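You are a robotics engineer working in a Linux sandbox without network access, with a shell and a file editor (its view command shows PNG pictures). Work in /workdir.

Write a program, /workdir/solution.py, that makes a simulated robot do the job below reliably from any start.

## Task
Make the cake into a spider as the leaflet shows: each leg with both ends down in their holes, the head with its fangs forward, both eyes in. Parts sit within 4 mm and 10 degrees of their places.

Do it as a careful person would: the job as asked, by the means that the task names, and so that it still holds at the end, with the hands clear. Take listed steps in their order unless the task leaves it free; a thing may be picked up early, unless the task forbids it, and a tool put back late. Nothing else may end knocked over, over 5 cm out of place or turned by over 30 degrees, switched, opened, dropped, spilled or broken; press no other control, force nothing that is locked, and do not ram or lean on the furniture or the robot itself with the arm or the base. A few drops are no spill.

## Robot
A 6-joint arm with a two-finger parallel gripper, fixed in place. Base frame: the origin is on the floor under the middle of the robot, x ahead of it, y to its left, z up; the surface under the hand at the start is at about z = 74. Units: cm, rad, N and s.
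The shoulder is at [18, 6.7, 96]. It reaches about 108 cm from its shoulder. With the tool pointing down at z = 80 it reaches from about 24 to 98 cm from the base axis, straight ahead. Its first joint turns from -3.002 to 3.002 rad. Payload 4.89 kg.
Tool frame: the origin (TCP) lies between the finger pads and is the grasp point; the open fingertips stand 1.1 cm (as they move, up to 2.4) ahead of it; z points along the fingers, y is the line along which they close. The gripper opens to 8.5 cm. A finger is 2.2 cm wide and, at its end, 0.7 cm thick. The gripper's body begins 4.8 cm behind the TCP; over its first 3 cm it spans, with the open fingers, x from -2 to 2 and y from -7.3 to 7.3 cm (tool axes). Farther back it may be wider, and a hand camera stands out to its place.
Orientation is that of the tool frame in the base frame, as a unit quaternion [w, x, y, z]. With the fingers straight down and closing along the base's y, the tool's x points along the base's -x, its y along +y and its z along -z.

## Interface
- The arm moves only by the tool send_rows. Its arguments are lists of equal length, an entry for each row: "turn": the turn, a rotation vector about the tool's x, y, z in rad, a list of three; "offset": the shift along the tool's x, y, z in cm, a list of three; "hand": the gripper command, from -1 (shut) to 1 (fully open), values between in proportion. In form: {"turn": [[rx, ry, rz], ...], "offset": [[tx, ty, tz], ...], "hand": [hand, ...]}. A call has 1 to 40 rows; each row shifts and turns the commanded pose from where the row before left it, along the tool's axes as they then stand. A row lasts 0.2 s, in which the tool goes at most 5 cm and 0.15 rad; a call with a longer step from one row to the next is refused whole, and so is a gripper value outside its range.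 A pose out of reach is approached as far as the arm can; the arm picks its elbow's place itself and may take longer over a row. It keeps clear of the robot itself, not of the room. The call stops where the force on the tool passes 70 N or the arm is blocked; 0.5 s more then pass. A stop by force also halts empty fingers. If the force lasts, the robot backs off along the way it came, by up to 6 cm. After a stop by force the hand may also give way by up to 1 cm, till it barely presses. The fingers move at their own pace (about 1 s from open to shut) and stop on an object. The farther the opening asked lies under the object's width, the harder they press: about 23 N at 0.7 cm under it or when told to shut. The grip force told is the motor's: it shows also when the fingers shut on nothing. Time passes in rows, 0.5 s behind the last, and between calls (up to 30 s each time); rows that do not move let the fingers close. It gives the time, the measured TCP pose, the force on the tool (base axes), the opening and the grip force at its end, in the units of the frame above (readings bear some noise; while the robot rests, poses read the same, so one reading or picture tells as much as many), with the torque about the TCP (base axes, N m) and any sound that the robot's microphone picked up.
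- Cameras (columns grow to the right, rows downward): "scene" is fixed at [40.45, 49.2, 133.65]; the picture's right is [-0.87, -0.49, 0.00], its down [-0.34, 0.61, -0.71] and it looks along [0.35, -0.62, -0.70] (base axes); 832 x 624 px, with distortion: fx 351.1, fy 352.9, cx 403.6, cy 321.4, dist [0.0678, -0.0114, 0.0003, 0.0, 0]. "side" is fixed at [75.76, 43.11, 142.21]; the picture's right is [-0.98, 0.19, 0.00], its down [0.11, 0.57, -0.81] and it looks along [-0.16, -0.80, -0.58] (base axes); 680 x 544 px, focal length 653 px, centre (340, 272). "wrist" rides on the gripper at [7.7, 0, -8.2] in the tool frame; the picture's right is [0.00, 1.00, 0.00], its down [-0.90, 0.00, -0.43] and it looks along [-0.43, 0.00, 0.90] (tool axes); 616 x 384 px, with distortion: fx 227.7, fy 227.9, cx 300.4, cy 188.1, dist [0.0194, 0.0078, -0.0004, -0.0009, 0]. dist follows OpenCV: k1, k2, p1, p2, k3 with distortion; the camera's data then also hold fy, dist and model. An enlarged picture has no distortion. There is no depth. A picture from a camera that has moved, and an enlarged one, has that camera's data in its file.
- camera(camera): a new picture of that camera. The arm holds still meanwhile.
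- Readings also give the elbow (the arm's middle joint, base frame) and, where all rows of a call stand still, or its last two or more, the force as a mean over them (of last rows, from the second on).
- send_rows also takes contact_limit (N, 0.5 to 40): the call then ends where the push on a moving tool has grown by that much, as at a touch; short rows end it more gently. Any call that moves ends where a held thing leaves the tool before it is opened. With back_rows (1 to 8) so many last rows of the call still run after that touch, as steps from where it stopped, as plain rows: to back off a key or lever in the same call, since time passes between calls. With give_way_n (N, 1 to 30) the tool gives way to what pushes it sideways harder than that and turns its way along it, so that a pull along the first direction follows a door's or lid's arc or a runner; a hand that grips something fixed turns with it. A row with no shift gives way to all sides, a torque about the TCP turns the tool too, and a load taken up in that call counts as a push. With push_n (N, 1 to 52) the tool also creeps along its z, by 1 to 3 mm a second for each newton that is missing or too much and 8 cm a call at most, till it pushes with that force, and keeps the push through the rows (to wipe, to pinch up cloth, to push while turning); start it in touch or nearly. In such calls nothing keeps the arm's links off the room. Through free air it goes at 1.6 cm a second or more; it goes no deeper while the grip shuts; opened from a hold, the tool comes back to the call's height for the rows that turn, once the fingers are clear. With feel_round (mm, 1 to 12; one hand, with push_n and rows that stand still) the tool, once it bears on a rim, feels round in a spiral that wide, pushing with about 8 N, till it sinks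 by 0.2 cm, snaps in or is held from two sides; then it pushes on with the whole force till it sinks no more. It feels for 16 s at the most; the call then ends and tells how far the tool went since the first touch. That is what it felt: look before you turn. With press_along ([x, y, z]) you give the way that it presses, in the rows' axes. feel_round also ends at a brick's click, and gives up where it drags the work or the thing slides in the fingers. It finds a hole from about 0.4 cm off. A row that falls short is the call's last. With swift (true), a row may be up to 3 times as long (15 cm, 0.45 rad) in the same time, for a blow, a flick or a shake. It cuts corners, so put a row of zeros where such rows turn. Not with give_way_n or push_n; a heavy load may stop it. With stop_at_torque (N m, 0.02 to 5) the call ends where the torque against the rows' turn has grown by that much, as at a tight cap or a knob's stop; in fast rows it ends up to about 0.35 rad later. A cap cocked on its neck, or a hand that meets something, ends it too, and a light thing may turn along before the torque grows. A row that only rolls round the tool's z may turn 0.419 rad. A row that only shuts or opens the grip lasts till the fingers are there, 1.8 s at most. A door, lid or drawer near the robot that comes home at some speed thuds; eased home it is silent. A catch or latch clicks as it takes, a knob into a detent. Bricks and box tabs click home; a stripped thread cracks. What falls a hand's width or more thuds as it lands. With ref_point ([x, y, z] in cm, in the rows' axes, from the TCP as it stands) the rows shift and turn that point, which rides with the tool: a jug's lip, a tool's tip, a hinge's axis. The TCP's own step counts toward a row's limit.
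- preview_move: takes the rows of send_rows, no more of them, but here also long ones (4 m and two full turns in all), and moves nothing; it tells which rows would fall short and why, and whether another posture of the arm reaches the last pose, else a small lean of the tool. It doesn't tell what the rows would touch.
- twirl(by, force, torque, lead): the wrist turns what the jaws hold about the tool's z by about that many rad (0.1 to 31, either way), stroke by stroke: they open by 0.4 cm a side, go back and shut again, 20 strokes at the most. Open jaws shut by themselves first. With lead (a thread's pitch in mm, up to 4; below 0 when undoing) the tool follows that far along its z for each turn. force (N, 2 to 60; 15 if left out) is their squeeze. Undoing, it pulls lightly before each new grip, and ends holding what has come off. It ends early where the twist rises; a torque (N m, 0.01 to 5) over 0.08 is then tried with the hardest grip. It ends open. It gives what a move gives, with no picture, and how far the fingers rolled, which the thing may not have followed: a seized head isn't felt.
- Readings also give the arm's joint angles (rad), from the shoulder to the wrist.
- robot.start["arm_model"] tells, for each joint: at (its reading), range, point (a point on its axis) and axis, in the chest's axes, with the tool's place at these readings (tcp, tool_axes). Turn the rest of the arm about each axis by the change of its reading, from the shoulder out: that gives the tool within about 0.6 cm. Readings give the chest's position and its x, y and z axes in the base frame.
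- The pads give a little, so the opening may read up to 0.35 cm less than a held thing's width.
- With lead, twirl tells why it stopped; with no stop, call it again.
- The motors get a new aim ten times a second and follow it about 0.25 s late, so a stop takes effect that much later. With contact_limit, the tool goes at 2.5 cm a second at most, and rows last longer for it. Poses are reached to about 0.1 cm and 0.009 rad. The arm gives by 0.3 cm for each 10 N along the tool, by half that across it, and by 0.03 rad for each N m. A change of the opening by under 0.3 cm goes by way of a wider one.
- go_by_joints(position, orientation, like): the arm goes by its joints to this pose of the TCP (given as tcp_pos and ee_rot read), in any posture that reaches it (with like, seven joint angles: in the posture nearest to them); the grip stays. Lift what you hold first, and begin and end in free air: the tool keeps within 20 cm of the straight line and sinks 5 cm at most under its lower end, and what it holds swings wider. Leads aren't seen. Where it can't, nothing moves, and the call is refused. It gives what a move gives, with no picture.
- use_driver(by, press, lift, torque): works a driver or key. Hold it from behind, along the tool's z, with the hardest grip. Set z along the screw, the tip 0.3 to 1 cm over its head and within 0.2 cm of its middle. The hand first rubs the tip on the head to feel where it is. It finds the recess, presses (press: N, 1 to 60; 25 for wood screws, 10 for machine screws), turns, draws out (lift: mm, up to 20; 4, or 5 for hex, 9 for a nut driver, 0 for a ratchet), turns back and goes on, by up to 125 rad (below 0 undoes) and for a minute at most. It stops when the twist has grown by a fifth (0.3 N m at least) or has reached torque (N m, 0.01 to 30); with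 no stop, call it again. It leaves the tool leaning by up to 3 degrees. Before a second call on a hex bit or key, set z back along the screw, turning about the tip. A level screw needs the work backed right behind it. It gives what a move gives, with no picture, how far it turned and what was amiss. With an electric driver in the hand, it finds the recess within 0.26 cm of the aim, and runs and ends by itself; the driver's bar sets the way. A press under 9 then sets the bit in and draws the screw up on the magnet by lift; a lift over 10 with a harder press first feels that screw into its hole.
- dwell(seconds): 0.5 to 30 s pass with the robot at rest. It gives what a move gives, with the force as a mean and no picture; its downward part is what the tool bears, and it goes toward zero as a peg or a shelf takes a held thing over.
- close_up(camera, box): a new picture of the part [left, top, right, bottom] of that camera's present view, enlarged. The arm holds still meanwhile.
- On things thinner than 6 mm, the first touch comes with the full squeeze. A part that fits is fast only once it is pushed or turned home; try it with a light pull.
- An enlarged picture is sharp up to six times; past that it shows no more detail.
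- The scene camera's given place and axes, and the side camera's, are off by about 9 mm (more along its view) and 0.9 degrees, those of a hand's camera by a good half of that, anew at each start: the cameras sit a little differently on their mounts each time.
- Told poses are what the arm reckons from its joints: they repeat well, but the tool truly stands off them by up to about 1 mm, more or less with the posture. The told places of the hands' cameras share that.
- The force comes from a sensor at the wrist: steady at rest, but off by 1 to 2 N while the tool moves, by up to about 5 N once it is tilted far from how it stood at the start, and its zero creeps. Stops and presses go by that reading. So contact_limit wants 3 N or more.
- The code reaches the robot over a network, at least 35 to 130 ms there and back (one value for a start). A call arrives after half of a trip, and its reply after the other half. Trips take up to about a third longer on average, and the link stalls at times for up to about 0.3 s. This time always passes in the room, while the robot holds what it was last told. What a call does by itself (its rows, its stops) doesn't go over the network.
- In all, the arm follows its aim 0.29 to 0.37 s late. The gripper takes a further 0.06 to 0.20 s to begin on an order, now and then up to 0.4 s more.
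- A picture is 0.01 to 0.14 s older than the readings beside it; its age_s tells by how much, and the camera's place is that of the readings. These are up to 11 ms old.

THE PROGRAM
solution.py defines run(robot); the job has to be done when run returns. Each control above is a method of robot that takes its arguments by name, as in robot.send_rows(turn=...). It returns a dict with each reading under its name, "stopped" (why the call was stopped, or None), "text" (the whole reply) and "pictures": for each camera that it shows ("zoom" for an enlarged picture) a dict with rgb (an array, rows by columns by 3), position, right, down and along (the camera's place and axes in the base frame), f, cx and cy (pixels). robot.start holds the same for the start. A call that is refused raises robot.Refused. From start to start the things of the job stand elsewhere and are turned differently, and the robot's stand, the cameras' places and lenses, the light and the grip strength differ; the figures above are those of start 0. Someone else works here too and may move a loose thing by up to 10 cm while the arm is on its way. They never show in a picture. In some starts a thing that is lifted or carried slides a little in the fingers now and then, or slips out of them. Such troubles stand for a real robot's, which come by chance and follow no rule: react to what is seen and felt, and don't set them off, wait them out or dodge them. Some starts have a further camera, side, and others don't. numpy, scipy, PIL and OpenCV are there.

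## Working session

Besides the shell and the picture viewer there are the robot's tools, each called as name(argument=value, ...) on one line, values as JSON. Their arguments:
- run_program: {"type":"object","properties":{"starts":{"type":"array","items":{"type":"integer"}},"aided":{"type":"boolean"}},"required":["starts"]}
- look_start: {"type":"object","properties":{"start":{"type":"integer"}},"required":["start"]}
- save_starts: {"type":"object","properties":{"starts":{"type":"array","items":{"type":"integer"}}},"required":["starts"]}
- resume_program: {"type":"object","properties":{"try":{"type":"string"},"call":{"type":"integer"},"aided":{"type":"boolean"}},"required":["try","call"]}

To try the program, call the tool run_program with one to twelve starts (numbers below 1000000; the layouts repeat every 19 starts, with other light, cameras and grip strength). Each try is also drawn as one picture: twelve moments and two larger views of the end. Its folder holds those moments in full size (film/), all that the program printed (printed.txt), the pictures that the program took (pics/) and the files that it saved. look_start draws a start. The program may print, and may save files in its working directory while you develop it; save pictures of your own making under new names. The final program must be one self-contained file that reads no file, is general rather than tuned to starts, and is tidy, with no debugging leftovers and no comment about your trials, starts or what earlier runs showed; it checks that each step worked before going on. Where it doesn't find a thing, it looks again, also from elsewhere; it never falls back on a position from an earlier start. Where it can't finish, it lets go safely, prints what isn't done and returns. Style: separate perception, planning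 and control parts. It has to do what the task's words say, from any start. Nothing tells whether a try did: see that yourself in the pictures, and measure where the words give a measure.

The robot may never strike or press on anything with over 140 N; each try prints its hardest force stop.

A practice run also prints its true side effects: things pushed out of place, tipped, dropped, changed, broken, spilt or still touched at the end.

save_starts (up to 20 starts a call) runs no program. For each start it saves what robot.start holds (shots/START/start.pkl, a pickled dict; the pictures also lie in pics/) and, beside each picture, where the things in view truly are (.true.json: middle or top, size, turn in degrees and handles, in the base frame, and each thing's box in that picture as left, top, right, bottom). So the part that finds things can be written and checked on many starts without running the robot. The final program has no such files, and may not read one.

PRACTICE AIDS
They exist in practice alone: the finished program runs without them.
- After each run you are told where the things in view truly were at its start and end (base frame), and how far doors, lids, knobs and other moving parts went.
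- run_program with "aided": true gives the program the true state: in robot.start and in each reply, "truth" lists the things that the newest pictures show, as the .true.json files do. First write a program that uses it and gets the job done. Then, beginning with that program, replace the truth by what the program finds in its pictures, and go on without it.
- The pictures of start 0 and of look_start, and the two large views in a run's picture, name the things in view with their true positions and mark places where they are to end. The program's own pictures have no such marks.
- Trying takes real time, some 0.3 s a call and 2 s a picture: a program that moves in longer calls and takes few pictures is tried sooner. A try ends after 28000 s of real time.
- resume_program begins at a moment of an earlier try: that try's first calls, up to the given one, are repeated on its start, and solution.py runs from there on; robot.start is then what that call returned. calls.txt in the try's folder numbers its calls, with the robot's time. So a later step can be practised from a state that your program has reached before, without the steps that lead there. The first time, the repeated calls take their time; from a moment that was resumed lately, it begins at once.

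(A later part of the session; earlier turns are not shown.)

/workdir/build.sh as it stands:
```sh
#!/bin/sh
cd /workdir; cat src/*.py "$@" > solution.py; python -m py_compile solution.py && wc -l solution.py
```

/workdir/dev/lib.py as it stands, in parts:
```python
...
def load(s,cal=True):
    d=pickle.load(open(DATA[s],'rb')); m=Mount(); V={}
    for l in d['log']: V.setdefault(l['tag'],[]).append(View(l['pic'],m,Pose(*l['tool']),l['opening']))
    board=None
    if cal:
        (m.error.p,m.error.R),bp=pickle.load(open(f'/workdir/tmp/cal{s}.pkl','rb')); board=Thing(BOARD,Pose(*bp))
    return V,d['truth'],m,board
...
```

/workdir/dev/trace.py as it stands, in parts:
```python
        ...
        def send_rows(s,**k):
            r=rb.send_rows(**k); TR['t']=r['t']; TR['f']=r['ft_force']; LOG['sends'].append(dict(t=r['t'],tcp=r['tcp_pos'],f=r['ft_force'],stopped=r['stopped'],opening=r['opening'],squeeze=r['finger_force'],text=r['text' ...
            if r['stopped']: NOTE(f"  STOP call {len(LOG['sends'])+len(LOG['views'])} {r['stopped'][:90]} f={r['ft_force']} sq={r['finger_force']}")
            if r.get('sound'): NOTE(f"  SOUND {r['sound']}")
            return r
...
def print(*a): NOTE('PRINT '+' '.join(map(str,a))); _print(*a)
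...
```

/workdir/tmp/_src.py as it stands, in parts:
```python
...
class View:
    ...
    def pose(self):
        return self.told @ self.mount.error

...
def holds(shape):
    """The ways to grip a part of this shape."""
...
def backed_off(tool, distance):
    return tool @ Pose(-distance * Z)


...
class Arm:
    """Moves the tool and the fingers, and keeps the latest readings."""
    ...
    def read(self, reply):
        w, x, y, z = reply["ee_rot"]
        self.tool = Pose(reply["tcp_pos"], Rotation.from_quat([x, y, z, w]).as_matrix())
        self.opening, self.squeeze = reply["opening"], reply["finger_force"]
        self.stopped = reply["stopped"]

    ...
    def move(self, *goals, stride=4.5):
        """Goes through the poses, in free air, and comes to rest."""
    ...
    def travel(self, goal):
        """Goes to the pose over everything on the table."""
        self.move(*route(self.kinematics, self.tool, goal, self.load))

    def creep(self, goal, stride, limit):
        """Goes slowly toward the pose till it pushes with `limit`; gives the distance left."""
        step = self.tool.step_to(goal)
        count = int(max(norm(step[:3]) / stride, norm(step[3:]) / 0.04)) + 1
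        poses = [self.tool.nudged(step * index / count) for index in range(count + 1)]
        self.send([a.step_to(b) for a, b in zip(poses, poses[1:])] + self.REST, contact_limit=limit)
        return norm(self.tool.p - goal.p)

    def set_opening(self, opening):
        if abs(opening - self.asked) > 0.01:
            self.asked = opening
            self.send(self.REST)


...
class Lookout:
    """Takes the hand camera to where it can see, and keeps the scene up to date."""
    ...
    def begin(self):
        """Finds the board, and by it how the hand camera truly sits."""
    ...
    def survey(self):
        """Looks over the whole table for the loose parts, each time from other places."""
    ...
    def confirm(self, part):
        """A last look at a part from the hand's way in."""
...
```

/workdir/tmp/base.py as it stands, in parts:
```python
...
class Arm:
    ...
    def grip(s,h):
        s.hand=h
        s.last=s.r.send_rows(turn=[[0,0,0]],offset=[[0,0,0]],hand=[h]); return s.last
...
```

run_program(starts=[2], aided=true)

```text
start 2: the program ran to its end; ended at 636 s after 411 calls; force stops 0; side effects: sp leg3 broken; sp leg4 broken; sp leg7 broken; sp leg6 broken; picture: runs/010_start2/film.png
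truly, at the start (base frame, cm): long chocolate leg middle [84.8, 6.4, 80.2], turned 147.0 degrees; short chocolate leg middle [82.9, 1.9, 79.6], turned 147.0 degrees; long chocolate leg middle [79.6, -1.6, 80.2], turned 147.0 degrees; short chocolate leg middle [77.6, -6.1, 79.6], turned 147.0 degrees; long chocolate leg middle [46.0, -39.2, 80.2], turned 139.0 degrees; short chocolate leg middle [43.4, -43.3, 79.6], turned 139.0 degrees; long chocolate leg middle [39.7, -46.4, 80.2], turned 139.0 degrees; short chocolate leg middle [37.1, -50.6, 79.6], turned 139.0 degrees; chocolate spider head middle [37.2, -63.2, 75.9], turned 49.0 degrees; sugar eye middle [49.6, -50.5, 75.5], turned 143.0 degrees; sugar eye middle [26.7, -35.0, 75.5], turned 123.0 degrees; drying block middle [80.5, 0.6, 77.1], turned -123.0 degrees; cake board middle [61.0, -22.7, 78.4], turned -135.0 degrees; marker cap middle [88.9, 19.0, 74.5], turned 25.0 degrees
truly, at the end (base frame, cm): long chocolate leg middle [84.8, 6.5, 80.2], turned 146.0 degrees; short chocolate leg middle [82.8, 1.9, 79.6], turned 147.0 degrees; long chocolate leg middle [79.5, -1.6, 80.2], turned 147.0 degrees; short chocolate leg middle [77.7, -6.1, 79.6], turned 147.0 degrees; long chocolate leg middle [46.0, -39.2, 80.2], turned 139.0 degrees; short chocolate leg middle [43.5, -43.3, 79.6], turned 139.0 degrees; long chocolate leg middle [39.7, -46.4, 80.2], turned 139.0 degrees; short chocolate leg middle [37.1, -50.6, 79.6], turned 139.0 degrees; chocolate spider head middle [37.2, -63.2, 75.9], turned 49.0 degrees; sugar eye middle [49.6, -50.5, 75.5], turned 143.0 degrees; sugar eye middle [26.7, -35.0, 75.5], turned 123.0 degrees; drying block middle [80.5, 0.6, 77.1], turned -123.0 degrees; marker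 cap middle [88.9, 19.0, 74.5], turned 25.0 degrees; arm bone middle [103.2, 12.8, 78.4], turned 135.0 degrees; food pen middle [95.9, 25.8, 80.8], turned -45.0 degrees; pen stand middle [95.8, 25.8, 76.8], turned -135.0 degrees
 down 0.1 2.67/0.1/3.2s width 0.7
    1.96/0.0/8.9s 1.68/0.0/1.6s 1.27/0.1/1.7s rest 1.27/0.0/1.0s up 1.27/0.1/1.7s 1.27/0.0/1.0s down 0.0 2.67/0.1/2.9s width 0.7
    1.96/0.0/8.5s 1.68/0.1/1.6s 1.27/0.0/1.7s rest 1.27/0.0/0.9s up 1.27/0.1/1.8s 1.27/0.0/1.0s down 0.1 2.67/0.1/3.1s width 0.7
    1.96/0.1/8.5s 1.64/0.0/1.6s 1.25/0.1/1.7s rest 1.25/0.0/0.9s up 1.25/0.1/1.8s 1.25/0.2/1.0s down 0.1 2.65/0.1/3.1s width 0.7

 A short leg [77.3 -5.9 83.8] width 1.02
    2.04/0.1/13.2s 1.44/3.4/1.4s rest 1.44/2.9/1.0s up 1.44/3.3/1.7s 1.44/3.2/1.0s down 3.6 2.67/0.1/2.9s width 1.02
    2.09/0.0/8.9s 1.44/3.5/1.4s rest 1.44/2.9/0.9s up 1.44/2.9/1.8s 1.44/3.5/1.0s down 2.8 2.67/0.1/2.9s width 1.02
    2.09/0.0/8.9s 1.44/3.0/1.3s rest 1.44/3.2/1.0s up 1.44/3.3/1.8s 1.44/2.9/0.9s down 3.1 2.67/0.0/3.2s width 1.02
    2.09/0.1/8.8s 1.44/3.3/1.4s rest 1.44/3.5/1.0s up 1.44/3.2/1.8s 1.44/3.0/0.9s down 2.9 2.67/0.0/3.0s width 1.02

 B long leg [79.2 -1.4 84.9] width 1.02
    1.81/0.0/10.4s 1.44/2.5/1.8s rest 1.44/3.1/1.0s up 1.44/2.9/1.8s 1.44/3.7/0.9s down 2.6 2.67/0.0/3.2s width 1.02
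    1.68/0.1/8.7s 0.97/0.1/1.6s rest 1.76/1.5/0.8sSTOP 1:  up 1.32/0.1/1.7s 1.32/0.0/1.0s down 0.0 2.65/0.0/3.0s width 0.76
    1.72/0.1/8.4s 1.36/0.2/1.2s rest 1.36/0.0/1.0s up 1.36/0.0/1.7s 1.36/0.1/1.0s down 0.0 2.65/0.1/3.2s width 0.76
    1.72/0.0/8.5s 1.32/0.1/1.2s rest 1.32/0.1/0.9s up 1.32/0.0/1.8s 1.32/0.0/1.0s down 0.0 2.65/0.1/3.1s width 0.76

 C short leg [82.6  2.1 83.8] width 1.02
    2.04/0.2/10.2s 1.48/2.9/3.0s rest 1.48/2.5/0.9s up 1.48/2.5/1.8s 1.48/2.4/1.0s down 2.5 2.72/0.1/3.1s width 1.02
    2.0/0.0/8.6s 1.44/3.1/2.4s rest 1.44/3.8/0.9s up 1.44/3.2/1.9s 1.44/3.3/0.9s down 3.2 2.67/0.0/3.2s width 1.0
    2.0/0.0/8.9s 1.44/3.2/2.4s rest 1.44/3.2/1.0s up 1.44/3.6/1.8s 1.44/3.2/0.9s down 3.4 2.67/0.1/3.0s width 1.0
    1.96/0.1/8.2s 1.32/1.1/3.8sSTOP 7:  rest 1.32/0.9/1.0s up 1.32/1.2/1.7s 1.32/1.5/1.0s down 1.4 2.72/0.0/2.9s width 0.88

 D long leg [84.5  6.7 84.9] width 1.02
    2.0/0.2/10.2s 1.64/0.6/1.8s 1.44/3.9/1.2s rest 1.44/3.8/0.9s up 1.44/2.9/1.8s 1.44/3.0/1.0s down 3.6 2.65/0.1/3.3s width 1.02
    2.04/0.1/8.5s 1.68/0.1/1.2s 1.4/4.6/1.1s rest 1.4/4.4/1.0s up 1.4/4.6/1.8s 1.4/4.8/0.9s down 5.4 2.6/0.2/3.2s width 1.0
    2.0/0.0/8.2s 1.64/0.1/1.7s 1.44/4.0/1.6s rest 1.44/3.7/1.0s up 1.44/4.0/1.7s 1.44/3.9/1.0s down 3.8 2.65/0.1/3.1s width 1.0
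    1.96/0.0/8.3s 1.68/0.1/1.6s 1.4/4.5/1.4s rest 1.4/4.7/1.0s up 1.4/4.1/1.7s 1.4/4.3/1.0s down 4.3 2.6/0.1/3.1s width 1.0
```

```bash
cd /workdir; cut -c1-700 runs/010_start2/printed.txt | head -34
```

```text
 B short leg [ 36.8 -50.3  83.8] width 1.02
    1.72/0.0/64.3s 1.48/2.2/1.2s rest 1.48/2.4/0.9s up 1.48/2.9/1.8s 1.48/3.1/1.0s down 3.0 2.67/0.0/3.2s width 1.02
    1.68/0.1/8.5s 1.44/3.0/1.7s rest 1.44/3.3/0.9s up 1.44/2.8/1.8s 1.44/3.2/1.0s down 3.3 2.67/0.1/3.1s width 1.02

TEXT t: 100.0
tcp_pos: [36.74, -50.27, 85.21]
ee_rot: [-0.001, 0.345, 0.938, 0.0]
ft_force: [0.0, -0.1, 0.7]
mean force: [0.1, -0.14, 0.89]
torque: [0.01, -0.01, 0.03]
opening: 1.32
finger_force: 0.0
joint angles: [-1.25, 0.424, 0.0, 1.848, 2.271, 1.574, -0.545]
elbow: [12.2, -16.41, 134.69]
joints allow a turn about the tool's z of: [3.491, -2.443]
chest position: [-0.0, -0.01, 96.01]
chest axes: [[1.0, 0.0, 0.0], [0.0, 1.0, 0.0], [0.0, 0.0, 1.0]]
stopped in row 1: the held thing left the tool; the commanded pose is now the measured one
    1.76/0.1/8.5s 1.32/0.0/2.1sSTOP 1:  rest 1.27/0.6/1.0s up 1.27/0.8/1.8s 1.27/0.2/1.0s down 0.4 2.67/0.1/3.1s width 0.8
    1.68/0.0/8.5s 1.32/0.6/1.6s rest 1.32/0.4/1.0s up 1.32/0.1/1.7s 1.32/0.5/1.0s down 0.3 2.67/0.1/3.1s width 0.8

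 C long leg [ 39.3 -46.1  84.9] width 1.02
    2.0/0.1/10.2s 1.44/3.6/2.4s rest 1.44/4.1/1.0s up 1.44/3.3/1.7s 1.44/3.1/1.0s down 3.3 2.67/0.0/2.7s width 1.0
    1.96/0.1/8.5s 1.44/3.1/3.4s rest 1.44/3.2/1.0s up 1.44/3.7/1.8s 1.44/3.9/0.9s down 3.5 2.67/0.0/3.2s width 1.02
    1.96/0.1/8.3s 1.32/0.0/3.5sSTOP 7:  rest 1.32/0.1/1.0s up 1.32/0.0/1.7s 1.32/0.0/1.0s down 0.0 2.6/0.0/3.1s width 0.7
    2.0/0.0/9.0s 1.36/0.1/2.4s rest 1.36/0.1/1.0s up 1.36/0.1/1.7s 1.36/0.0/1.0s down 0.1 2.65/0.1/2.9s width 0.7

 A short leg [ 43.1 -43.1  83.8] width 1.02
    2.04/0.1/10.9s 1.44/2.8/1.3s rest 1.44/3.5/1.0s up 1.44/3.2/1.8s 1.44/3.7/1.0s down 3.4 2.67/0.1/3.1s width 1.0
    2.09/0.0/8.7s 1.44/3.1/1.3s rest 1.44/3.0/1.0s up 1.44/3.3/1.8s 1.44/3.6/1.0s down 3.4 2.67/0.1/3.1s width 1.02
    2.09/0.1/8.5s 1.44/3.0/1.4s rest 1.44/3.2/0.9s up 1.44/2.7/1.8s 1.44/2.6/1.0s down 2.9 2.67/0.0/3.3s width 1.02
    2.09/0.1/8.9s 1.44/3.3/1.4s rest 1.44/3.1/0.9s up 1.44/3.1/1.8s 1.44/2.7/1.0s down 3.1 2.67/0.1/2.9s width 1.02
```

```bash
cd /workdir && sed -n 35,40p runs/010_start2/printed.txt | cut -c1-200; cat > dev/x_grip2.py <<'EOF'

def run(robot):
    import pickle
    arm=Arm(robot); lk=Lookout(robot,arm); sc=lk.begin(); lk.survey(); T=[0]; out=dict(air=[],parts=[])
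    def rows(hands,off=0.0):
        n=len(hands); r=robot.send_rows(offset=[[0,0,off]]*n,turn=[[0,0,0]]*n,hand=[2*h/8.52-1 for h in hands]); t0=T[0]; T[0]=r['t']; arm.read(r); arm.asked=hands[-1]
        return (r['opening'],r['finger_force'],round(r['t']-t0,1),r['stopped'][15:17] if r['stopped'] else '')
    out['preview']=str(robot.preview_move(offset=[[0,0,0]],turn=[[0,0,0]],hand=[0]))[:600]
    for k in range(12):
        for d in (.35,.5,.7,1.0):
            a=rows([3+d]*2); s=(-1)**k*.06
            out['air'].append((d,a,rows([3.0],s),rows([3.0],-s),rows([3.0])))
    legs=[p for p in sc.loose if isinstance(p.shape,LegShape)]; legs.sort(key=lambda p:p.pose.p[0])
    for part,under in zip(legs,(.12,.18,.22,.26,.30,.34,.40,.46)):
        try:
            hold=holds(part.shape)[0]; arm.set_opening(2.66); arm.travel(backed_off(part.pose@hold.tool,6)); lk.confirm(part); g=part.pose@hold.tool
            arm.creep(backed_off(g,2),.5,4); arm.creep(g,.3,4); w=1.66-under
            for k in range(10):
                out['parts'].append((under,rows([w]),rows([w]*10),rows([w]*10),rows([2.66])))
            arm.move(backed_off(g,6))
        except Trouble as t: out['parts'].append((under,str(t)))
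    pickle.dump(out,open('grip.pkl','wb'))
EOF
./build.sh dev/x_grip2.py
```

```text
 D long leg [ 45.6 -38.9  84.9] width 1.02
    2.0/0.0/10.3s 1.6/0.2/1.6s 1.27/0.1/2.1sSTOP 1:  rest 1.27/0.1/1.0s up 1.27/0.0/1.7s 1.27/0.1/1.0s down 0.1 2.67/0.1/3.2s width 0.7
    1.96/0.0/8.9s 1.68/0.0/1.6s 1.27/0.1/1.7s rest 1.27/0.0/1.0s up 1.27/0.1/1.7s 1.27/0.0/1.0s down 0.0 2.67/0.1/2.9s width 0.7
    1.96/0.0/8.5s 1.68/0.1/1.6s 1.27/0.0/1.7s rest 1.27/0.0/0.9s up 1.27/0.1/1.8s 1.27/0.0/1.0s down 0.1 2.67/0.1/3.1s width 0.7
    1.96/0.1/8.5s 1.64/0.0/1.6s 1.25/0.1/1.7s rest 1.25/0.0/0.9s up 1.25/0.1/1.8s 1.25/0.2/1.0s down 0.1 2.65/0.1/3.1s width 0.7

1434 solution.py
```

run_program(starts=[2,1,6,8], aided=true)

```text
start 2: the program ran to its end; ended at 1017 s after 580 calls; force stops 0; side effects: sp leg4 broken; sp leg5 broken; picture: runs/011_start2/film.png
truly, at the start (base frame, cm): long chocolate leg middle [84.8, 6.4, 80.2], turned 147.0 degrees; short chocolate leg middle [82.9, 1.9, 79.6], turned 147.0 degrees; long chocolate leg middle [79.6, -1.6, 80.2], turned 147.0 degrees; short chocolate leg middle [77.6, -6.1, 79.6], turned 147.0 degrees; long chocolate leg middle [46.0, -39.2, 80.2], turned 139.0 degrees; short chocolate leg middle [43.4, -43.3, 79.6], turned 139.0 degrees; long chocolate leg middle [39.7, -46.4, 80.2], turned 139.0 degrees; short chocolate leg middle [37.1, -50.6, 79.6], turned 139.0 degrees; chocolate spider head middle [37.2, -63.2, 75.9], turned 49.0 degrees; sugar eye middle [49.6, -50.5, 75.5], turned 143.0 degrees; sugar eye middle [26.7, -35.0, 75.5], turned 123.0 degrees; drying block middle [80.5, 0.6, 77.1], turned -123.0 degrees; cake board middle [61.0, -22.7, 78.4], turned -135.0 degrees; marker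 cap middle [88.9, 19.0, 74.5], turned 25.0 degrees
truly, at the end (base frame, cm): long chocolate leg middle [84.9, 6.4, 80.2], turned 147.0 degrees; short chocolate leg middle [82.9, 1.9, 79.6], turned 147.0 degrees; long chocolate leg middle [79.6, -1.7, 80.2], turned 147.0 degrees; short chocolate leg middle [77.7, -6.1, 79.6], turned 147.0 degrees; long chocolate leg middle [46.0, -39.2, 80.2], turned 138.0 degrees; short chocolate leg middle [43.4, -43.3, 79.6], turned 139.0 degrees; long chocolate leg middle [39.7, -46.4, 80.2], turned 139.0 degrees; short chocolate leg middle [37.1, -50.6, 79.6], turned 139.0 degrees; chocolate spider head middle [37.2, -63.2, 75.9], turned 49.0 degrees; sugar eye middle [49.6, -50.5, 75.5], turned 143.0 degrees; sugar eye middle [26.7, -35.0, 75.5], turned 123.0 degrees; drying block middle [80.5, 0.6, 77.1], turned -123.0 degrees; marker cap middle [88.9, 19.0, 74.5], turned 25.0 degrees; arm bone middle [103.2, 12.8, 78.4], turned 135.0 degrees; food pen middle [95.9, 25.8, 80.8], turned -45.0 degrees; pen stand middle [95.8, 25.8, 76.8], turned -135.0 degrees

start 1: the program ran to its end; ended at 1007 s after 580 calls; force stops 0; side effects: sp leg4 broken; sp leg5 broken; sp leg7 broken; picture: runs/011_start1/film.png
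truly, at the start (base frame, cm): long chocolate leg middle [88.4, -5.4, 80.2], turned 128.0 degrees; short chocolate leg middle [85.2, -9.0, 79.6], turned 128.0 degrees; long chocolate leg middle [80.9, -11.3, 80.2], turned 128.0 degrees; short chocolate leg middle [77.6, -14.9, 79.6], turned 128.0 degrees; long chocolate leg middle [49.8, -55.6, 80.2], turned 138.0 degrees; short chocolate leg middle [47.2, -59.7, 79.6], turned 138.0 degrees; long chocolate leg middle [43.4, -62.7, 80.2], turned 138.0 degrees; short chocolate leg middle [40.8, -66.8, 79.6], turned 138.0 degrees; chocolate spider head middle [24.7, -49.9, 75.9], turned 23.0 degrees; sugar eye middle [33.2, -40.5, 75.5], turned -90.0 degrees; sugar eye middle [37.1, -75.8, 75.5], turned -53.0 degrees; cake board middle [61.0, -36.9, 78.4], turned -135.0 degrees; topper stand middle [33.3, -50.2, 75.1], turned -135.0 degrees
truly, at the end (base frame, cm): long chocolate leg middle [88.4, -5.4, 80.2], turned 128.0 degrees; short chocolate leg middle [85.2, -9.0, 79.6], turned 128.0 degrees; long chocolate leg middle [80.9, -11.4, 80.2], turned 128.0 degrees; short chocolate leg middle [77.6, -15.0, 79.6], turned 128.0 degrees; long chocolate leg middle [49.8, -55.6, 80.2], turned 139.0 degrees; short chocolate leg middle [47.2, -59.7, 79.6], turned 138.0 degrees; long chocolate leg middle [43.4, -62.7, 80.2], turned 138.0 degrees; short chocolate leg middle [40.8, -66.9, 79.6], turned 138.0 degrees; chocolate spider head middle [24.7, -49.9, 75.9], turned 23.0 degrees; sugar eye middle [33.2, -40.5, 75.5], turned -90.0 degrees; sugar eye middle [37.1, -75.8, 75.5], turned -53.0 degrees; drying block middle [82.5, -9.5, 77.1], turned -142.0 degrees; marker cap middle [88.9, 4.8, 74.5], turned 25.0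 degrees; arm bone middle [103.2, -1.4, 78.4], turned 135.0 degrees; food pen middle [95.9, 11.7, 80.8], turned -45.0 degrees; pen stand middle [95.8, 11.7, 76.8], turned -135.0 degrees

start 6: the program ran to its end; ended at 948 s after 580 calls; force stops 0; side effects: none; picture: runs/011_start6/film.png
truly, at the start (base frame, cm): long chocolate leg middle [91.3, -6.1, 80.2], turned 121.0 degrees; short chocolate leg middle [87.6, -9.3, 79.6], turned 121.0 degrees; long chocolate leg middle [83.1, -11.1, 80.2], turned 121.0 degrees; short chocolate leg middle [79.4, -14.2, 79.6], turned 121.0 degrees; long chocolate leg middle [55.4, -55.3, 80.2], turned 139.0 degrees; short chocolate leg middle [52.8, -59.4, 79.6], turned 139.0 degrees; long chocolate leg middle [49.0, -62.5, 80.2], turned 139.0 degrees; short chocolate leg middle [46.5, -66.6, 79.6], turned 139.0 degrees; chocolate spider head middle [33.8, -71.5, 75.9], turned 66.0 degrees; sugar eye middle [37.7, -43.8, 75.5], turned 68.0 degrees; sugar eye middle [47.0, -41.4, 75.5], turned 136.0 degrees; cake board middle [68.0, -36.9, 78.4], turned -135.0 degrees; drying block middle [84.9, -9.4, 77.1], turned -149.0 degrees
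truly, at the end (base frame, cm): long chocolate leg middle [91.3, -6.1, 80.2], turned 121.0 degrees; short chocolate leg middle [87.6, -9.3, 79.6], turned 122.0 degrees; long chocolate leg middle [83.1, -11.1, 80.2], turned 121.0 degrees; short chocolate leg middle [79.4, -14.3, 79.6], turned 122.0 degrees; long chocolate leg middle [55.4, -55.3, 80.2], turned 139.0 degrees; short chocolate leg middle [52.9, -59.4, 79.6], turned 139.0 degrees; long chocolate leg middle [49.0, -62.5, 80.2], turned 139.0 degrees; short chocolate leg middle [46.5, -66.6, 79.6], turned 139.0 degrees; chocolate spider head middle [33.8, -71.5, 75.9], turned 66.0 degrees; sugar eye middle [37.7, -43.8, 75.5], turned 68.0 degrees; sugar eye middle [47.0, -41.4, 75.5], turned 136.0 degrees; drying block middle [84.9, -9.4, 77.1], turned -149.0 degrees; marker cap middle [96.0, 4.9, 74.5], turned 25.0 degrees; food pen middle [103.0, 11.7, 80.8], turned -45.0 degrees; arm bone middle [110.3, -1.4, 78.4], turned 135.0 degrees; pen stand middle [102.9, 11.7, 76.8], turned -135.0 degrees

start 8: the program ran to its end; ended at 945 s after 580 calls; force stops 0; side effects: none; picture: runs/011_start8/film.png
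truly, at the start (base frame, cm): long chocolate leg middle [95.2, -13.5, 80.2], turned 167.0 degrees; short chocolate leg middle [94.9, -18.4, 79.6], turned 167.0 degrees; long chocolate leg middle [93.0, -22.9, 80.2], turned 167.0 degrees; short chocolate leg middle [92.7, -27.7, 79.6], turned 167.0 degrees; long chocolate leg middle [53.7, -59.8, 80.2], turned 140.0 degrees; short chocolate leg middle [51.2, -64.0, 79.6], turned 140.0 degrees; long chocolate leg middle [47.6, -67.2, 80.2], turned 140.0 degrees; short chocolate leg middle [45.1, -71.4, 79.6], turned 140.0 degrees; chocolate spider head middle [23.0, -68.9, 75.9], turned 63.0 degrees; sugar eye middle [34.7, -71.8, 75.5], turned 30.0 degrees; sugar eye middle [40.9, -43.4, 75.5], turned -15.0 degrees; cake board middle [64.5, -40.4, 78.4], turned -135.0 degrees
truly, at the end (base frame, cm): long chocolate leg middle [95.2, -13.5, 80.2], turned 167.0 degrees; short chocolate leg middle [94.9, -18.4, 79.6], turned 167.0 degrees; long chocolate leg middle [93.0, -22.9, 80.2], turned 167.0 degrees; short chocolate leg middle [92.7, -27.7, 79.6], turned 167.0 degrees; long chocolate leg middle [53.8, -59.8, 80.2], turned 140.0 degrees; short chocolate leg middle [51.3, -64.0, 79.6], turned 141.0 degrees; long chocolate leg middle [47.6, -67.3, 80.2], turned 140.0 degrees; short chocolate leg middle [45.1, -71.4, 79.6], turned 141.0 degrees; chocolate spider head middle [23.0, -68.9, 75.9], turned 63.0 degrees; sugar eye middle [34.7, -71.8, 75.5], turned 30.0 degrees; sugar eye middle [40.9, -43.4, 75.5], turned -15.0 degrees; drying block middle [93.1, -20.4, 77.1], turned -103.0 degrees; arm bone middle [106.8, -4.9, 78.4], turned 135.0 degrees; marker cap middle [92.5, 1.3, 74.5], turned 25.0 degrees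; arm bone middle [110.3, -1.4, 78.4], turned 135.0 degrees; food pen middle [99.5, 8.2, 80.8], turned -45.0 degrees
```

```bash
cd /workdir; python - <<'EOF'
import pickle,collections
for s in (2,1,6,8):
    o=pickle.load(open(f'runs/011_start{s}/grip.pkl','rb')); print('=====',s)
    if s==2: print(o['preview'][:300])
    for d in (.35,.5,.7,1.0):
        print(d,' '.join(f"{a[2][0]:.2f}" + ('' if abs(a[2][0]-3)<.08 and abs(a[3][0]-3)<.08 and abs(a[4][0]-3)<.08 else f"[{a[3][0]:.2f},{a[4][0]:.2f}]") for a in o['air'] if a[0]==d))
    P=collections.defaultdict(list)
    for p in o['parts']: P[p[0]].append(p)
    for u,L in P.items():
        def f(p):
            if len(p)==2: return p[1]
            a,b,c=p[1:4]; same=a[0]==b[0]==c[0] and not (a[3] or b[3] or c[3])
            return f"{a[0]:.2f}/{(a[1]+b[1]+c[1])/3:.1f}/{a[2]}" if same else '['+' '.join(f"{x[0]:.2f}/{x[1]}/{x[2]}{'!'+x[3].strip(':') if x[3] else ''}" for x in (a,b,c))+']'
        print(f'{1.66-u:.2f}:',*map(f,L))
EOF
```

```text
===== 2
{'stopped': None, 'text': 'every row is in reach', 'every row is in reach': '', 'truth': [{'name': 'long chocolate leg', 'centre': [84.8, 6.4, 80.2], 'size': [8.7, 1.7, 10.7], 'yaw': 147.0, 'tilt': 0, 'foot_top_z': [74.8, 85.6]}, {'name': 'short chocolate leg', 'centre': [82.9, 1.9, 79.6], 'size': [
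0.35 3.00 3.00 3.00 3.00 3.00 3.00 3.00 3.00 2.95 3.04 3.04 3.04
0.5 3.00 3.00 3.00 3.00 3.00 3.00 3.00 3.00 2.95 3.04 3.04 2.95
0.7 3.00 3.00 3.00 3.00 3.00 3.00 3.00 3.00 3.04 3.04 3.04 2.95
1.0 3.00 3.00 3.00 3.00 3.00 3.00 3.00 3.00 2.95 3.04 3.04 2.95
1.54: 1.60/0.8/11.5 [1.53/0.1/1.9!1 1.53/0.0/2.8 1.53/0.1/2.7] 1.53/0.0/1.4 1.53/0.1/1.2 1.53/0.0/1.1 1.53/0.0/1.4 1.53/0.1/1.6 1.53/0.1/1.2 1.53/0.1/1.3 1.53/0.1/1.2
1.48: 1.53/1.3/10.0 [1.55/2.7/2.2!1 1.53/1.3/2.7 1.53/2.1/2.8] [1.60/1.8/2.0!1 1.55/0.7/2.7 1.55/1.3/2.8] 1.53/1.5/1.3 [1.60/3.3/2.1!1 1.55/1.4/2.8 1.55/1.1/2.7] [1.53/0.5/2.1!1 1.53/0.1/2.8 1.53/0.1/2.8] 1.44/0.4/1.2 1.48/0.3/1.4 1.48/0.4/1.2 1.48/0.4/1.3
1.44: 1.48/2.8/10.4 1.53/1.9/1.4 1.48/2.9/1.2 1.53/2.0/1.1 [1.48/0.1/2.5!1 1.48/0.1/2.8 1.48/0.1/2.7] 1.48/0.1/1.4 1.48/0.1/1.1 1.48/0.1/1.4 1.48/0.1/1.4 1.48/0.0/1.6
1.40: 1.48/2.1/9.8 1.48/2.9/1.5 1.53/2.1/1.5 1.48/2.3/1.1 [1.48/0.1/1.9!1 1.48/0.8/2.8 1.48/0.8/2.7] 1.44/1.1/1.2 1.44/0.9/1.2 [1.44/0.0/1.9!1 1.44/0.1/2.8 1.44/0.1/2.7] 1.44/0.1/1.1 1.44/0.1/1.4
1.36: 1.48/2.2/12.8 1.48/2.7/1.4 1.44/3.3/1.2 1.48/2.1/2.0 1.48/2.5/1.2 1.48/2.5/1.4 1.48/2.6/1.2 1.44/2.9/1.5 1.48/2.6/1.9 1.48/2.5/1.1
1.32: 1.48/2.8/10.0 1.48/3.0/1.4 1.48/2.7/1.4 1.48/2.8/1.4 1.48/2.8/1.4 1.48/3.1/1.3 1.48/2.9/1.4 1.48/2.7/1.4 1.48/2.9/1.4 1.48/3.1/1.4
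1.26: [1.44/3.2/11.1!1 1.44/2.6/2.8 1.44/2.6/2.8] 1.44/3.1/1.4 1.44/3.0/1.4 1.44/3.2/1.4 1.44/2.8/1.3 1.44/3.2/1.4 1.44/2.9/1.4 1.44/2.8/1.2 1.44/3.3/1.4 1.44/2.9/1.3
1.20: 1.40/4.2/10.2 1.44/3.9/1.4 1.40/4.9/1.4 1.44/4.0/1.4 1.40/5.0/2.2 1.40/4.1/1.4 [1.92/0.1/2.4 1.40/4.0/1.8!6 1.36/3.6/2.7] 1.36/2.7/1.4 1.36/2.7/1.3 1.36/3.1/1.3
===== 1
0.35 3.00 3.00 3.00 3.00 3.00 3.00 2.95 2.95 3.00 3.00 3.05 3.05
0.5 3.00 3.00 3.00 3.00 3.00 2.95 2.95 3.00 3.00 3.00 3.05 3.05
0.7 3.00 3.00 3.00 3.00 3.00 2.95 2.95 3.00 3.00 3.00 3.05 3.05
1.0 3.00 3.00 3.00 3.00 3.00 2.95 2.95 3.00 3.00 3.00 3.05 3.05
1.54: 1.60/1.2/11.0 1.48/2.6/1.2 1.55/0.7/1.4 1.60/0.8/1.2 1.60/0.6/1.3 1.55/1.2/1.4 1.60/0.7/1.1 1.60/0.5/1.2 1.48/2.6/1.2 1.55/0.8/1.4
1.48: 1.52/1.2/10.1 1.52/1.9/2.1 1.55/1.1/1.2 [1.52/0.0/2.4!1 1.52/0.2/2.7 1.52/0.0/2.8] 1.52/0.1/1.3 1.52/0.1/1.2 1.52/0.2/1.3 1.52/0.0/1.2 1.52/0.1/1.4 1.52/0.0/1.4
1.44: 1.52/2.3/9.9 [0.88/0.0/2.1 1.40/0.0/0.7!1 1.40/0.0/2.8] 1.48/0.1/1.4 1.48/0.0/1.4 1.48/0.0/1.3 1.48/0.1/1.4 1.48/0.1/1.3 1.48/0.0/1.2 1.48/0.0/1.3 1.48/0.0/1.4
1.40: 1.52/2.1/10.3 1.48/2.4/1.2 [1.40/0.1/2.0!1 1.40/0.0/2.8 1.40/0.0/2.7] 1.40/0.0/1.4 1.40/0.1/1.1 1.40/0.0/1.2 1.40/0.1/1.3 1.40/0.1/1.4 1.40/0.0/1.4 1.40/0.1/1.4
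1.36: 1.48/2.7/13.1 [1.40/0.7/2.0!1 1.40/0.7/2.7 1.40/0.2/2.8] 1.40/0.6/1.3 1.40/0.5/1.2 1.40/0.3/1.3 1.45/0.3/1.4 1.35/0.8/1.6 1.35/0.6/1.3 1.40/0.6/1.2 1.40/0.3/1.3
1.32: 1.45/3.2/9.9 1.45/2.9/1.4 1.45/3.1/1.2 1.45/3.2/1.4 1.45/3.2/1.3 1.45/3.0/1.4 1.45/3.3/1.4 1.45/3.2/1.3 1.45/3.3/1.4 1.45/2.9/1.1
1.26: 1.45/3.4/10.2 1.45/3.2/1.3 1.45/3.3/1.2 1.45/2.8/1.3 1.45/3.1/1.2 1.45/2.9/1.5 1.45/2.9/1.2 1.45/3.1/1.2 1.45/2.9/1.3 1.45/3.2/1.2
1.20: 1.40/4.5/9.9 1.45/4.2/1.4 [1.35/2.9/2.2 1.32/2.9/2.7 1.32/3.3/2.8] 1.32/3.0/1.4 1.32/3.0/1.4 1.32/2.9/1.3 1.32/3.2/1.4 1.32/2.8/1.3 1.32/3.0/1.4 1.32/3.2/1.3
===== 6
0.35 3.04 3.00 3.00 2.96 2.96 2.96 2.96 3.00 3.00 3.00 3.00 3.04
0.5 2.96 3.00 2.96 2.96 2.96 2.96 2.96 3.00 3.00 3.00 3.00 3.04
0.7 2.96 3.00 2.96 2.96 3.04 2.96 2.96 3.00 3.00 3.00 3.04 3.04
1.0 2.96 3.00 2.96 2.96 2.96 2.96 2.96 3.00 3.00 3.00 3.04 3.04
1.54: 1.60/0.6/9.6 1.60/0.6/1.2 1.56/1.2/1.1 1.60/0.7/1.1 [1.52/0.1/1.9!1 1.52/0.1/2.7 1.52/0.2/2.6] 1.52/0.0/1.0 1.52/0.0/1.1 1.52/0.0/1.3 1.56/0.1/1.4 1.56/0.0/1.3
1.48: 1.56/1.7/9.2 [1.48/0.0/1.9!1 1.48/0.3/2.7 1.48/0.3/2.7] 1.48/0.0/1.1 1.48/0.0/1.2 1.48/0.1/1.1 1.48/0.0/1.1 1.48/0.0/1.2 1.48/0.1/1.1 1.48/0.1/1.3 1.48/0.0/1.2
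1.44: 1.52/2.0/9.4 1.48/2.5/1.3 1.52/1.7/1.2 1.52/2.0/1.3 1.48/2.2/1.3 1.56/1.6/1.0 1.52/1.8/1.3 [1.44/0.1/2.0!1 1.44/0.7/2.7 1.44/0.9/2.6] 1.44/0.5/1.0 1.44/0.1/1.3
1.40: 1.48/2.2/9.6 1.48/2.9/1.1 [2.77/0.0/2.0!1 1.44/0.1/2.7 1.44/0.2/2.6] 1.41/0.9/1.1 1.44/0.8/1.3 1.44/0.5/1.2 1.48/0.2/1.1 1.41/1.1/1.3 1.44/0.7/1.2 1.44/0.5/1.1
1.36: 1.48/2.6/12.4 1.48/2.5/1.1 1.48/2.4/1.3 1.48/2.4/1.2 1.48/2.2/1.3 1.48/2.2/1.3 1.48/2.3/1.0 1.48/2.5/1.1 1.48/2.1/1.2 1.48/2.3/1.3
1.32: 1.48/2.1/9.5 1.48/2.6/1.3 1.48/2.6/1.3 1.48/2.2/1.2 1.48/2.4/1.3 1.48/2.3/1.2 1.48/2.5/1.2 1.48/2.2/1.3 1.48/2.6/1.2 1.48/2.6/1.3
1.26: 1.44/3.4/9.2 1.48/3.1/1.3 1.44/3.6/1.2 1.44/3.2/1.2 1.44/4.0/1.3 1.44/3.3/1.2 1.48/3.0/1.0 1.44/3.8/1.5 1.44/3.0/1.3 1.41/4.2/1.8
1.20: 1.41/4.6/10.0 1.41/4.8/1.8 1.41/4.7/1.8 1.44/3.6/1.3 1.41/4.2/1.2 1.41/4.7/1.8 1.44/3.5/1.3 [1.41/4.1/1.3 1.44/4.3/2.7 1.44/4.2/2.6] 1.41/4.4/1.2 1.41/4.6/1.6
===== 8
0.35 2.96 2.96 2.99 2.96 3.04 3.04 3.04 3.04 3.04 3.04 3.04 3.04
0.5 2.96 2.99 2.99 3.04 3.04 3.04 3.04 3.04 3.04 3.04 3.04 3.04
0.7 2.96 2.99 2.99 3.04 3.04 3.04 3.04 3.04 3.04 3.04 3.04 3.04
1.0 2.96 2.99 2.99 3.04 3.04 3.04 3.04 3.04 3.04 3.04 3.04 3.04
1.54: 1.60/0.8/9.9 [1.56/0.2/2.1!1 1.56/0.1/2.6 1.56/0.0/2.7] 1.56/0.0/1.1 1.56/0.1/1.3 1.56/0.0/1.1 1.56/0.0/1.3 1.56/0.2/1.0 1.56/0.1/1.2 1.56/0.0/1.2 1.56/0.1/1.2
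1.48: 1.56/1.2/9.6 [1.33/17.5/1.1 1.48/0.0/0.8!2 1.48/0.4/2.7] 1.51/0.4/1.1 1.51/0.1/1.3 1.51/0.0/1.1 1.51/0.1/1.0 1.51/0.1/1.2 1.51/0.1/1.2 1.51/0.0/1.2 1.51/0.0/1.2
1.44: 1.51/1.5/9.8 1.51/1.8/1.3 1.48/2.3/1.5 1.51/1.6/1.1 1.51/1.7/1.3 1.48/2.6/1.5 1.51/1.8/1.0 1.51/1.9/1.2 1.48/1.9/1.4 1.51/1.7/1.2
1.40: 1.51/1.9/9.3 1.51/1.8/1.1 1.51/2.1/1.1 1.51/1.9/1.1 1.48/2.4/1.1 1.48/2.2/1.2 [1.48/2.3/2.0!1 1.45/1.5/2.6 1.45/1.1/2.7] [1.51/3.1/1.9!1 1.45/1.2/2.7 1.45/1.0/2.7] 1.45/1.2/1.9 [1.48/1.4/2.3!1 1.45/0.7/2.6 1.45/0.8/2.7]
1.36: 1.48/2.3/13.1 1.48/2.5/1.2 1.48/2.3/1.2 1.48/2.4/1.2 1.48/2.2/1.3 1.48/2.4/1.3 1.48/2.5/1.1 1.48/1.9/1.1 1.48/2.5/1.1 1.48/2.5/1.2
1.32: 1.48/2.4/10.4 1.48/2.5/1.2 1.48/2.3/1.2 1.48/2.3/1.2 1.48/2.3/1.2 1.48/2.3/1.3 1.48/2.0/1.1 1.48/2.5/1.1 1.48/2.2/1.3 1.48/2.1/1.1
1.26: 1.45/3.4/10.2 1.48/3.0/1.3 1.45/3.8/1.8 1.45/3.4/1.2 1.48/2.9/1.2 1.45/3.6/1.3 1.45/3.1/1.3 1.45/4.0/1.1 1.45/3.1/1.3 1.48/2.5/1.1
1.20: 1.45/3.6/10.3 1.39/4.2/1.2 1.39/4.8/1.8 1.45/3.6/1.3 1.45/4.4/1.3 1.39/4.5/1.9 1.45/3.5/1.1 1.45/4.2/1.2 1.39/4.3/1.8 1.45/3.2/1.2
```

```bash
cd /workdir && cat > dev/x_grip3.py <<'EOF'

def run(robot):
    import pickle,time
    arm=Arm(robot); lk=Lookout(robot,arm); sc=lk.begin(); lk.survey(); out=[]
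    def rows(hands,off=0.0):
        n=len(hands); r=robot.send_rows(offset=[[0,0,off]]*n,turn=[[0,0,0]]*n,hand=[2*h/8.52-1 for h in hands]); arm.read(r); arm.asked=hands[-1]; return r
    legs=[p for p in sc.loose if isinstance(p.shape,LegShape)]; legs.sort(key=lambda p:p.pose.p[0])
    for part,(w0,w) in zip(legs,((5.2,1.48),(5.2,1.3),(1.72,1.3),(1.72,1.3),(1.8,1.44),(2.66,1.48))):
        hold=holds(part.shape)[0]; arm.set_opening(2.66); arm.travel(backed_off(part.pose@hold.tool,6)); lk.confirm(part); g=part.pose@hold.tool
        arm.creep(backed_off(g,2),.5,4); arm.creep(g,.3,4)
        for k in range(4):
            rows([2.66]); t0=rows([w0])['t']; rs=[rows([w],(-1)**k*.06)]
            for i in range(6): rs.append(robot.camera(camera='wrist'))
            rs+=[rows([w]),rows([w])]
            out.append(f'{w0}->{w}: '+' '.join(f"{r.get('t',0)-t0:.2f}:{r.get('opening')}/{r.get('finger_force')}{'!' if r['stopped'] else ''}" for r in rs))
        rows([2.66]); arm.move(backed_off(g,6))
    open('grip.txt','w').write('\n'.join(out))
EOF
./build.sh dev/x_grip3.py
```

```text
1429 solution.py
```

run_program(starts=[2], aided=true)

```text
start 2: the program ran to its end; ended at 277 s after 327 calls; force stops 0; side effects: sp leg2 broken; sp leg4 broken; sp leg6 broken; picture: runs/012_start2/film.png
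truly, at the start (base frame, cm): long chocolate leg middle [84.8, 6.4, 80.2], turned 147.0 degrees; short chocolate leg middle [82.9, 1.9, 79.6], turned 147.0 degrees; long chocolate leg middle [79.6, -1.6, 80.2], turned 147.0 degrees; short chocolate leg middle [77.6, -6.1, 79.6], turned 147.0 degrees; long chocolate leg middle [46.0, -39.2, 80.2], turned 139.0 degrees; short chocolate leg middle [43.4, -43.3, 79.6], turned 139.0 degrees; long chocolate leg middle [39.7, -46.4, 80.2], turned 139.0 degrees; short chocolate leg middle [37.1, -50.6, 79.6], turned 139.0 degrees; chocolate spider head middle [37.2, -63.2, 75.9], turned 49.0 degrees; sugar eye middle [49.6, -50.5, 75.5], turned 143.0 degrees; sugar eye middle [26.7, -35.0, 75.5], turned 123.0 degrees; drying block middle [80.5, 0.6, 77.1], turned -123.0 degrees; cake board middle [61.0, -22.7, 78.4], turned -135.0 degrees; marker cap middle [88.9, 19.0, 74.5], turned 25.0 degrees
truly, at the end (base frame, cm): long chocolate leg middle [84.8, 6.4, 80.2], turned 147.0 degrees; short chocolate leg middle [82.9, 1.9, 79.6], turned 147.0 degrees; long chocolate leg middle [79.6, -1.6, 80.2], turned 147.0 degrees; short chocolate leg middle [77.6, -6.1, 79.6], turned 147.0 degrees; long chocolate leg middle [46.0, -39.2, 80.2], turned 139.0 degrees; short chocolate leg middle [43.4, -43.3, 79.6], turned 139.0 degrees; long chocolate leg middle [39.7, -46.4, 80.2], turned 139.0 degrees; short chocolate leg middle [37.1, -50.6, 79.6], turned 139.0 degrees; chocolate spider head middle [37.2, -63.2, 75.9], turned 49.0 degrees; sugar eye middle [49.6, -50.5, 75.5], turned 143.0 degrees; sugar eye middle [26.7, -35.0, 75.5], turned 123.0 degrees; drying block middle [80.5, 0.6, 77.1], turned -123.0 degrees; marker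 cap middle [88.9, 19.0, 74.5], turned 25.0 degrees; arm bone middle [103.2, 12.8, 78.4], turned 135.0 degrees; cake board middle [61.0, -22.7, 78.4], turned -135.0 degrees; food pen middle [95.9, 25.8, 80.8], turned -45.0 degrees
```

```bash
cd /workdir; cat runs/012_start2/grip.txt
```

```text
5.2->1.48: 2.30:1.53/0.1! -64.20:None/None -64.20:None/None -64.20:None/None -64.20:None/None -64.20:None/None -64.20:None/None 4.00:1.53/0.0 5.00:1.53/0.1
5.2->1.48: 1.60:1.53/0.1 -72.10:None/None -72.10:None/None -72.10:None/None -72.10:None/None -72.10:None/None -72.10:None/None 3.20:1.53/0.2 4.10:1.53/0.1
5.2->1.48: 1.60:1.53/0.0 -78.80:None/None -78.80:None/None -78.80:None/None -78.80:None/None -78.80:None/None -78.80:None/None 3.20:1.53/0.1 4.20:1.53/0.0
5.2->1.48: 1.50:1.53/0.1 -85.50:None/None -85.50:None/None -85.50:None/None -85.50:None/None -85.50:None/None -85.50:None/None 3.20:1.53/0.1 4.20:1.53/0.1
5.2->1.3: 1.50:1.48/3.2 -102.20:None/None -102.20:None/None -102.20:None/None -102.20:None/None -102.20:None/None -102.20:None/None 3.10:1.48/2.8 4.10:1.48/2.6
5.2->1.3: 1.50:1.48/2.6 -109.10:None/None -109.10:None/None -109.10:None/None -109.10:None/None -109.10:None/None -109.10:None/None 3.30:1.48/3.5 4.20:1.48/2.9
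5.2->1.3: 1.80:1.48/3.1 -116.10:None/None -116.10:None/None -116.10:None/None -116.10:None/None -116.10:None/None -116.10:None/None 3.40:1.48/3.1 4.40:1.48/2.7
5.2->1.3: 1.60:1.48/3.3 -123.00:None/None -123.00:None/None -123.00:None/None -123.00:None/None -123.00:None/None -123.00:None/None 3.20:1.48/3.2 4.20:1.48/3.3
1.72->1.3: 1.60:1.48/3.4 -139.50:None/None -139.50:None/None -139.50:None/None -139.50:None/None -139.50:None/None -139.50:None/None 3.20:1.48/2.8 4.20:1.48/2.7
1.72->1.3: 1.80:1.48/3.1 -146.20:None/None -146.20:None/None -146.20:None/None -146.20:None/None -146.20:None/None -146.20:None/None 3.40:1.48/3.2 4.40:1.48/2.9
1.72->1.3: 1.60:1.44/3.0 -153.30:None/None -153.30:None/None -153.30:None/None -153.30:None/None -153.30:None/None -153.30:None/None 3.30:1.44/3.3 4.30:1.44/3.7
1.72->1.3: 1.60:1.44/3.3 -160.30:None/None -160.30:None/None -160.30:None/None -160.30:None/None -160.30:None/None -160.30:None/None 3.20:1.44/3.1 4.20:1.44/3.7
1.72->1.3: 1.20:1.4/4.0 -176.80:None/None -176.80:None/None -176.80:None/None -176.80:None/None -176.80:None/None -176.80:None/None 2.80:1.4/4.6 3.80:1.4/4.4
1.72->1.3: 1.90:1.4/2.5! -183.10:None/None -183.10:None/None -183.10:None/None -183.10:None/None -183.10:None/None -183.10:None/None 3.50:1.36/1.5 4.50:1.36/0.8
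1.72->1.3: 1.20:1.36/1.2 -190.10:None/None -190.10:None/None -190.10:None/None -190.10:None/None -190.10:None/None -190.10:None/None 2.80:1.32/0.0 3.80:1.32/0.2
1.72->1.3: 1.20:1.32/0.0 -196.40:None/None -196.40:None/None -196.40:None/None -196.40:None/None -196.40:None/None -196.40:None/None 2.80:1.32/0.0 3.80:1.32/0.0
1.8->1.44: 1.60:1.53/1.6 -215.10:None/None -215.10:None/None -215.10:None/None -215.10:None/None -215.10:None/None -215.10:None/None 3.40:1.53/1.5 4.30:1.53/1.8
1.8->1.44: 1.70:1.44/0.1 -222.00:None/None -222.00:None/None -222.00:None/None -222.00:None/None -222.00:None/None -222.00:None/None 3.10:1.44/0.1! 4.10:1.44/0.0
1.8->1.44: 1.60:1.44/0.1 -228.60:None/None -228.60:None/None -228.60:None/None -228.60:None/None -228.60:None/None -228.60:None/None 3.20:1.44/0.0 4.20:1.44/0.1
1.8->1.44: 1.70:1.44/0.1 -235.30:None/None -235.30:None/None -235.30:None/None -235.30:None/None -235.30:None/None -235.30:None/None 3.30:1.44/0.0 4.30:1.44/0.0
2.66->1.48: 1.30:1.55/1.5 -251.70:None/None -251.70:None/None -251.70:None/None -251.70:None/None -251.70:None/None -251.70:None/None 2.90:1.55/1.3 3.90:1.55/1.9
2.66->1.48: 2.10:1.48/0.6! -257.70:None/None -257.70:None/None -257.70:None/None -257.70:None/None -257.70:None/None -257.70:None/None 3.70:1.44/0.4 4.70:1.44/0.2
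2.66->1.48: 1.20:1.48/0.6 -264.50:None/None -264.50:None/None -264.50:None/None -264.50:None/None -264.50:None/None -264.50:None/None 2.80:1.48/0.3 3.80:1.48/0.6
2.66->1.48: 1.20:1.48/0.2 -270.40:None/None -270.40:None/None -270.40:None/None -270.40:None/None -270.40:None/None -270.40:None/None 2.80:1.48/0.2 3.70:1.48/0.5
```

```bash
cd /workdir && python - <<'EOF'
import pickle,collections,numpy as np
H=collections.defaultdict(list)
for s in (2,1,6,8):
    o=pickle.load(open(f'runs/011_start{s}/grip.pkl','rb'))
    base=np.median([a[4][2] for a in o['air']]); print(s,'base',base, collections.Counter(a[4][2] for a in o['air']), collections.Counter(a[3][2] for a in o['air']))
    for a in o['air'][1:]:
        H['close %.2f'%a[0]].append(round(a[2][2]-base,1)); H['open %.2f'%a[0]].append(round(a[1][2]-base-.2,1))
    for p in o['parts']:
        if len(p)>2:
            H['release'].append(round(p[4][2]-base,1))
            if abs(p[4][0]-2.66)>.09: print('odd release',p)
            if p[1][2]<5: H['grip %.2f %s'%(1.66-p[0],'contact' if p[1][1]>.9 or p[1][3] else 'none')].append(round(p[1][2]-base,1))
    print([a[1][0] for a in o['air'] if abs(a[1][0]-3-a[0])>.09])
for k,v in sorted(H.items()): print(k,' '.join(f'{a}:{n}' for a,n in sorted(collections.Counter(v).items())))
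EOF
```

```text
2 base 1.0 Counter({1.0: 31, 0.9: 17}) Counter({1.0: 31, 0.9: 16, 1.1: 1})
[]
1 base 1.0 Counter({1.0: 36, 0.9: 11, 1.1: 1}) Counter({1.0: 28, 0.9: 19, 1.2: 1})
[]
6 base 0.9 Counter({0.9: 26, 0.8: 22}) Counter({0.9: 33, 0.8: 15})
[]
8 base 0.9 Counter({0.9: 26, 0.8: 22}) Counter({0.8: 28, 0.9: 20})
[]
close 0.35 0.0:4 0.5:12 0.6:16 0.7:11 0.8:1
close 0.50 0.1:15 0.2:13 0.3:1 0.4:3 0.5:1 0.6:1 0.7:3 0.8:8 0.9:1 1.1:2
close 0.70 0.1:9 0.2:22 0.3:2 0.4:7 0.5:1 0.7:1 0.8:2 0.9:2 1.0:2
close 1.00 0.1:6 0.2:21 0.3:10 0.4:9 0.5:2
grip 1.20 contact 0.2:1 0.3:10 0.4:15 0.7:1 0.9:5 1.0:1 1.2:2
grip 1.20 none 1.4:1
grip 1.26 contact 0.1:1 0.2:8 0.3:10 0.4:13 0.5:1 0.6:1 0.9:2
grip 1.32 contact 0.1:1 0.2:4 0.3:11 0.4:20
grip 1.36 contact 0.1:2 0.2:8 0.3:6 0.4:8 0.5:1 0.6:1 0.9:1 1.0:2
grip 1.36 none 0.2:2 0.3:4 0.4:1
grip 1.40 contact 0.1:1 0.2:9 0.3:1 0.4:2 0.5:2 0.9:2 1.0:3 1.1:2 1.4:1
grip 1.40 none 0.1:2 0.2:3 0.3:3 0.4:5
grip 1.44 contact 0.1:3 0.2:2 0.3:3 0.4:7 0.5:1 0.6:2 1.1:1 1.5:1
grip 1.44 none 0.1:2 0.2:1 0.3:3 0.4:8 0.6:1 1.1:1
grip 1.48 contact 0.2:2 0.3:1 1.0:2 1.1:3 1.2:1 1.4:1
grip 1.48 none 0.1:1 0.2:10 0.3:10 0.4:5
grip 1.54 contact 0.1:1 0.2:3 0.4:1 0.9:1 1.0:1 1.2:1
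grip 1.54 none 0.1:3 0.2:9 0.3:6 0.4:8 0.5:1 0.6:1
open 0.35 -0.1:20 -0.0:23 0.2:1
open 0.50 0.1:17 0.2:31
open 0.70 0.1:15 0.2:22 0.3:9 0.4:2
open 1.00 0.1:10 0.2:20 0.3:8 0.4:10
release 0.1:44 0.2:66 0.3:88 0.4:107 0.5:8 0.6:4 0.7:1 0.8:2
```

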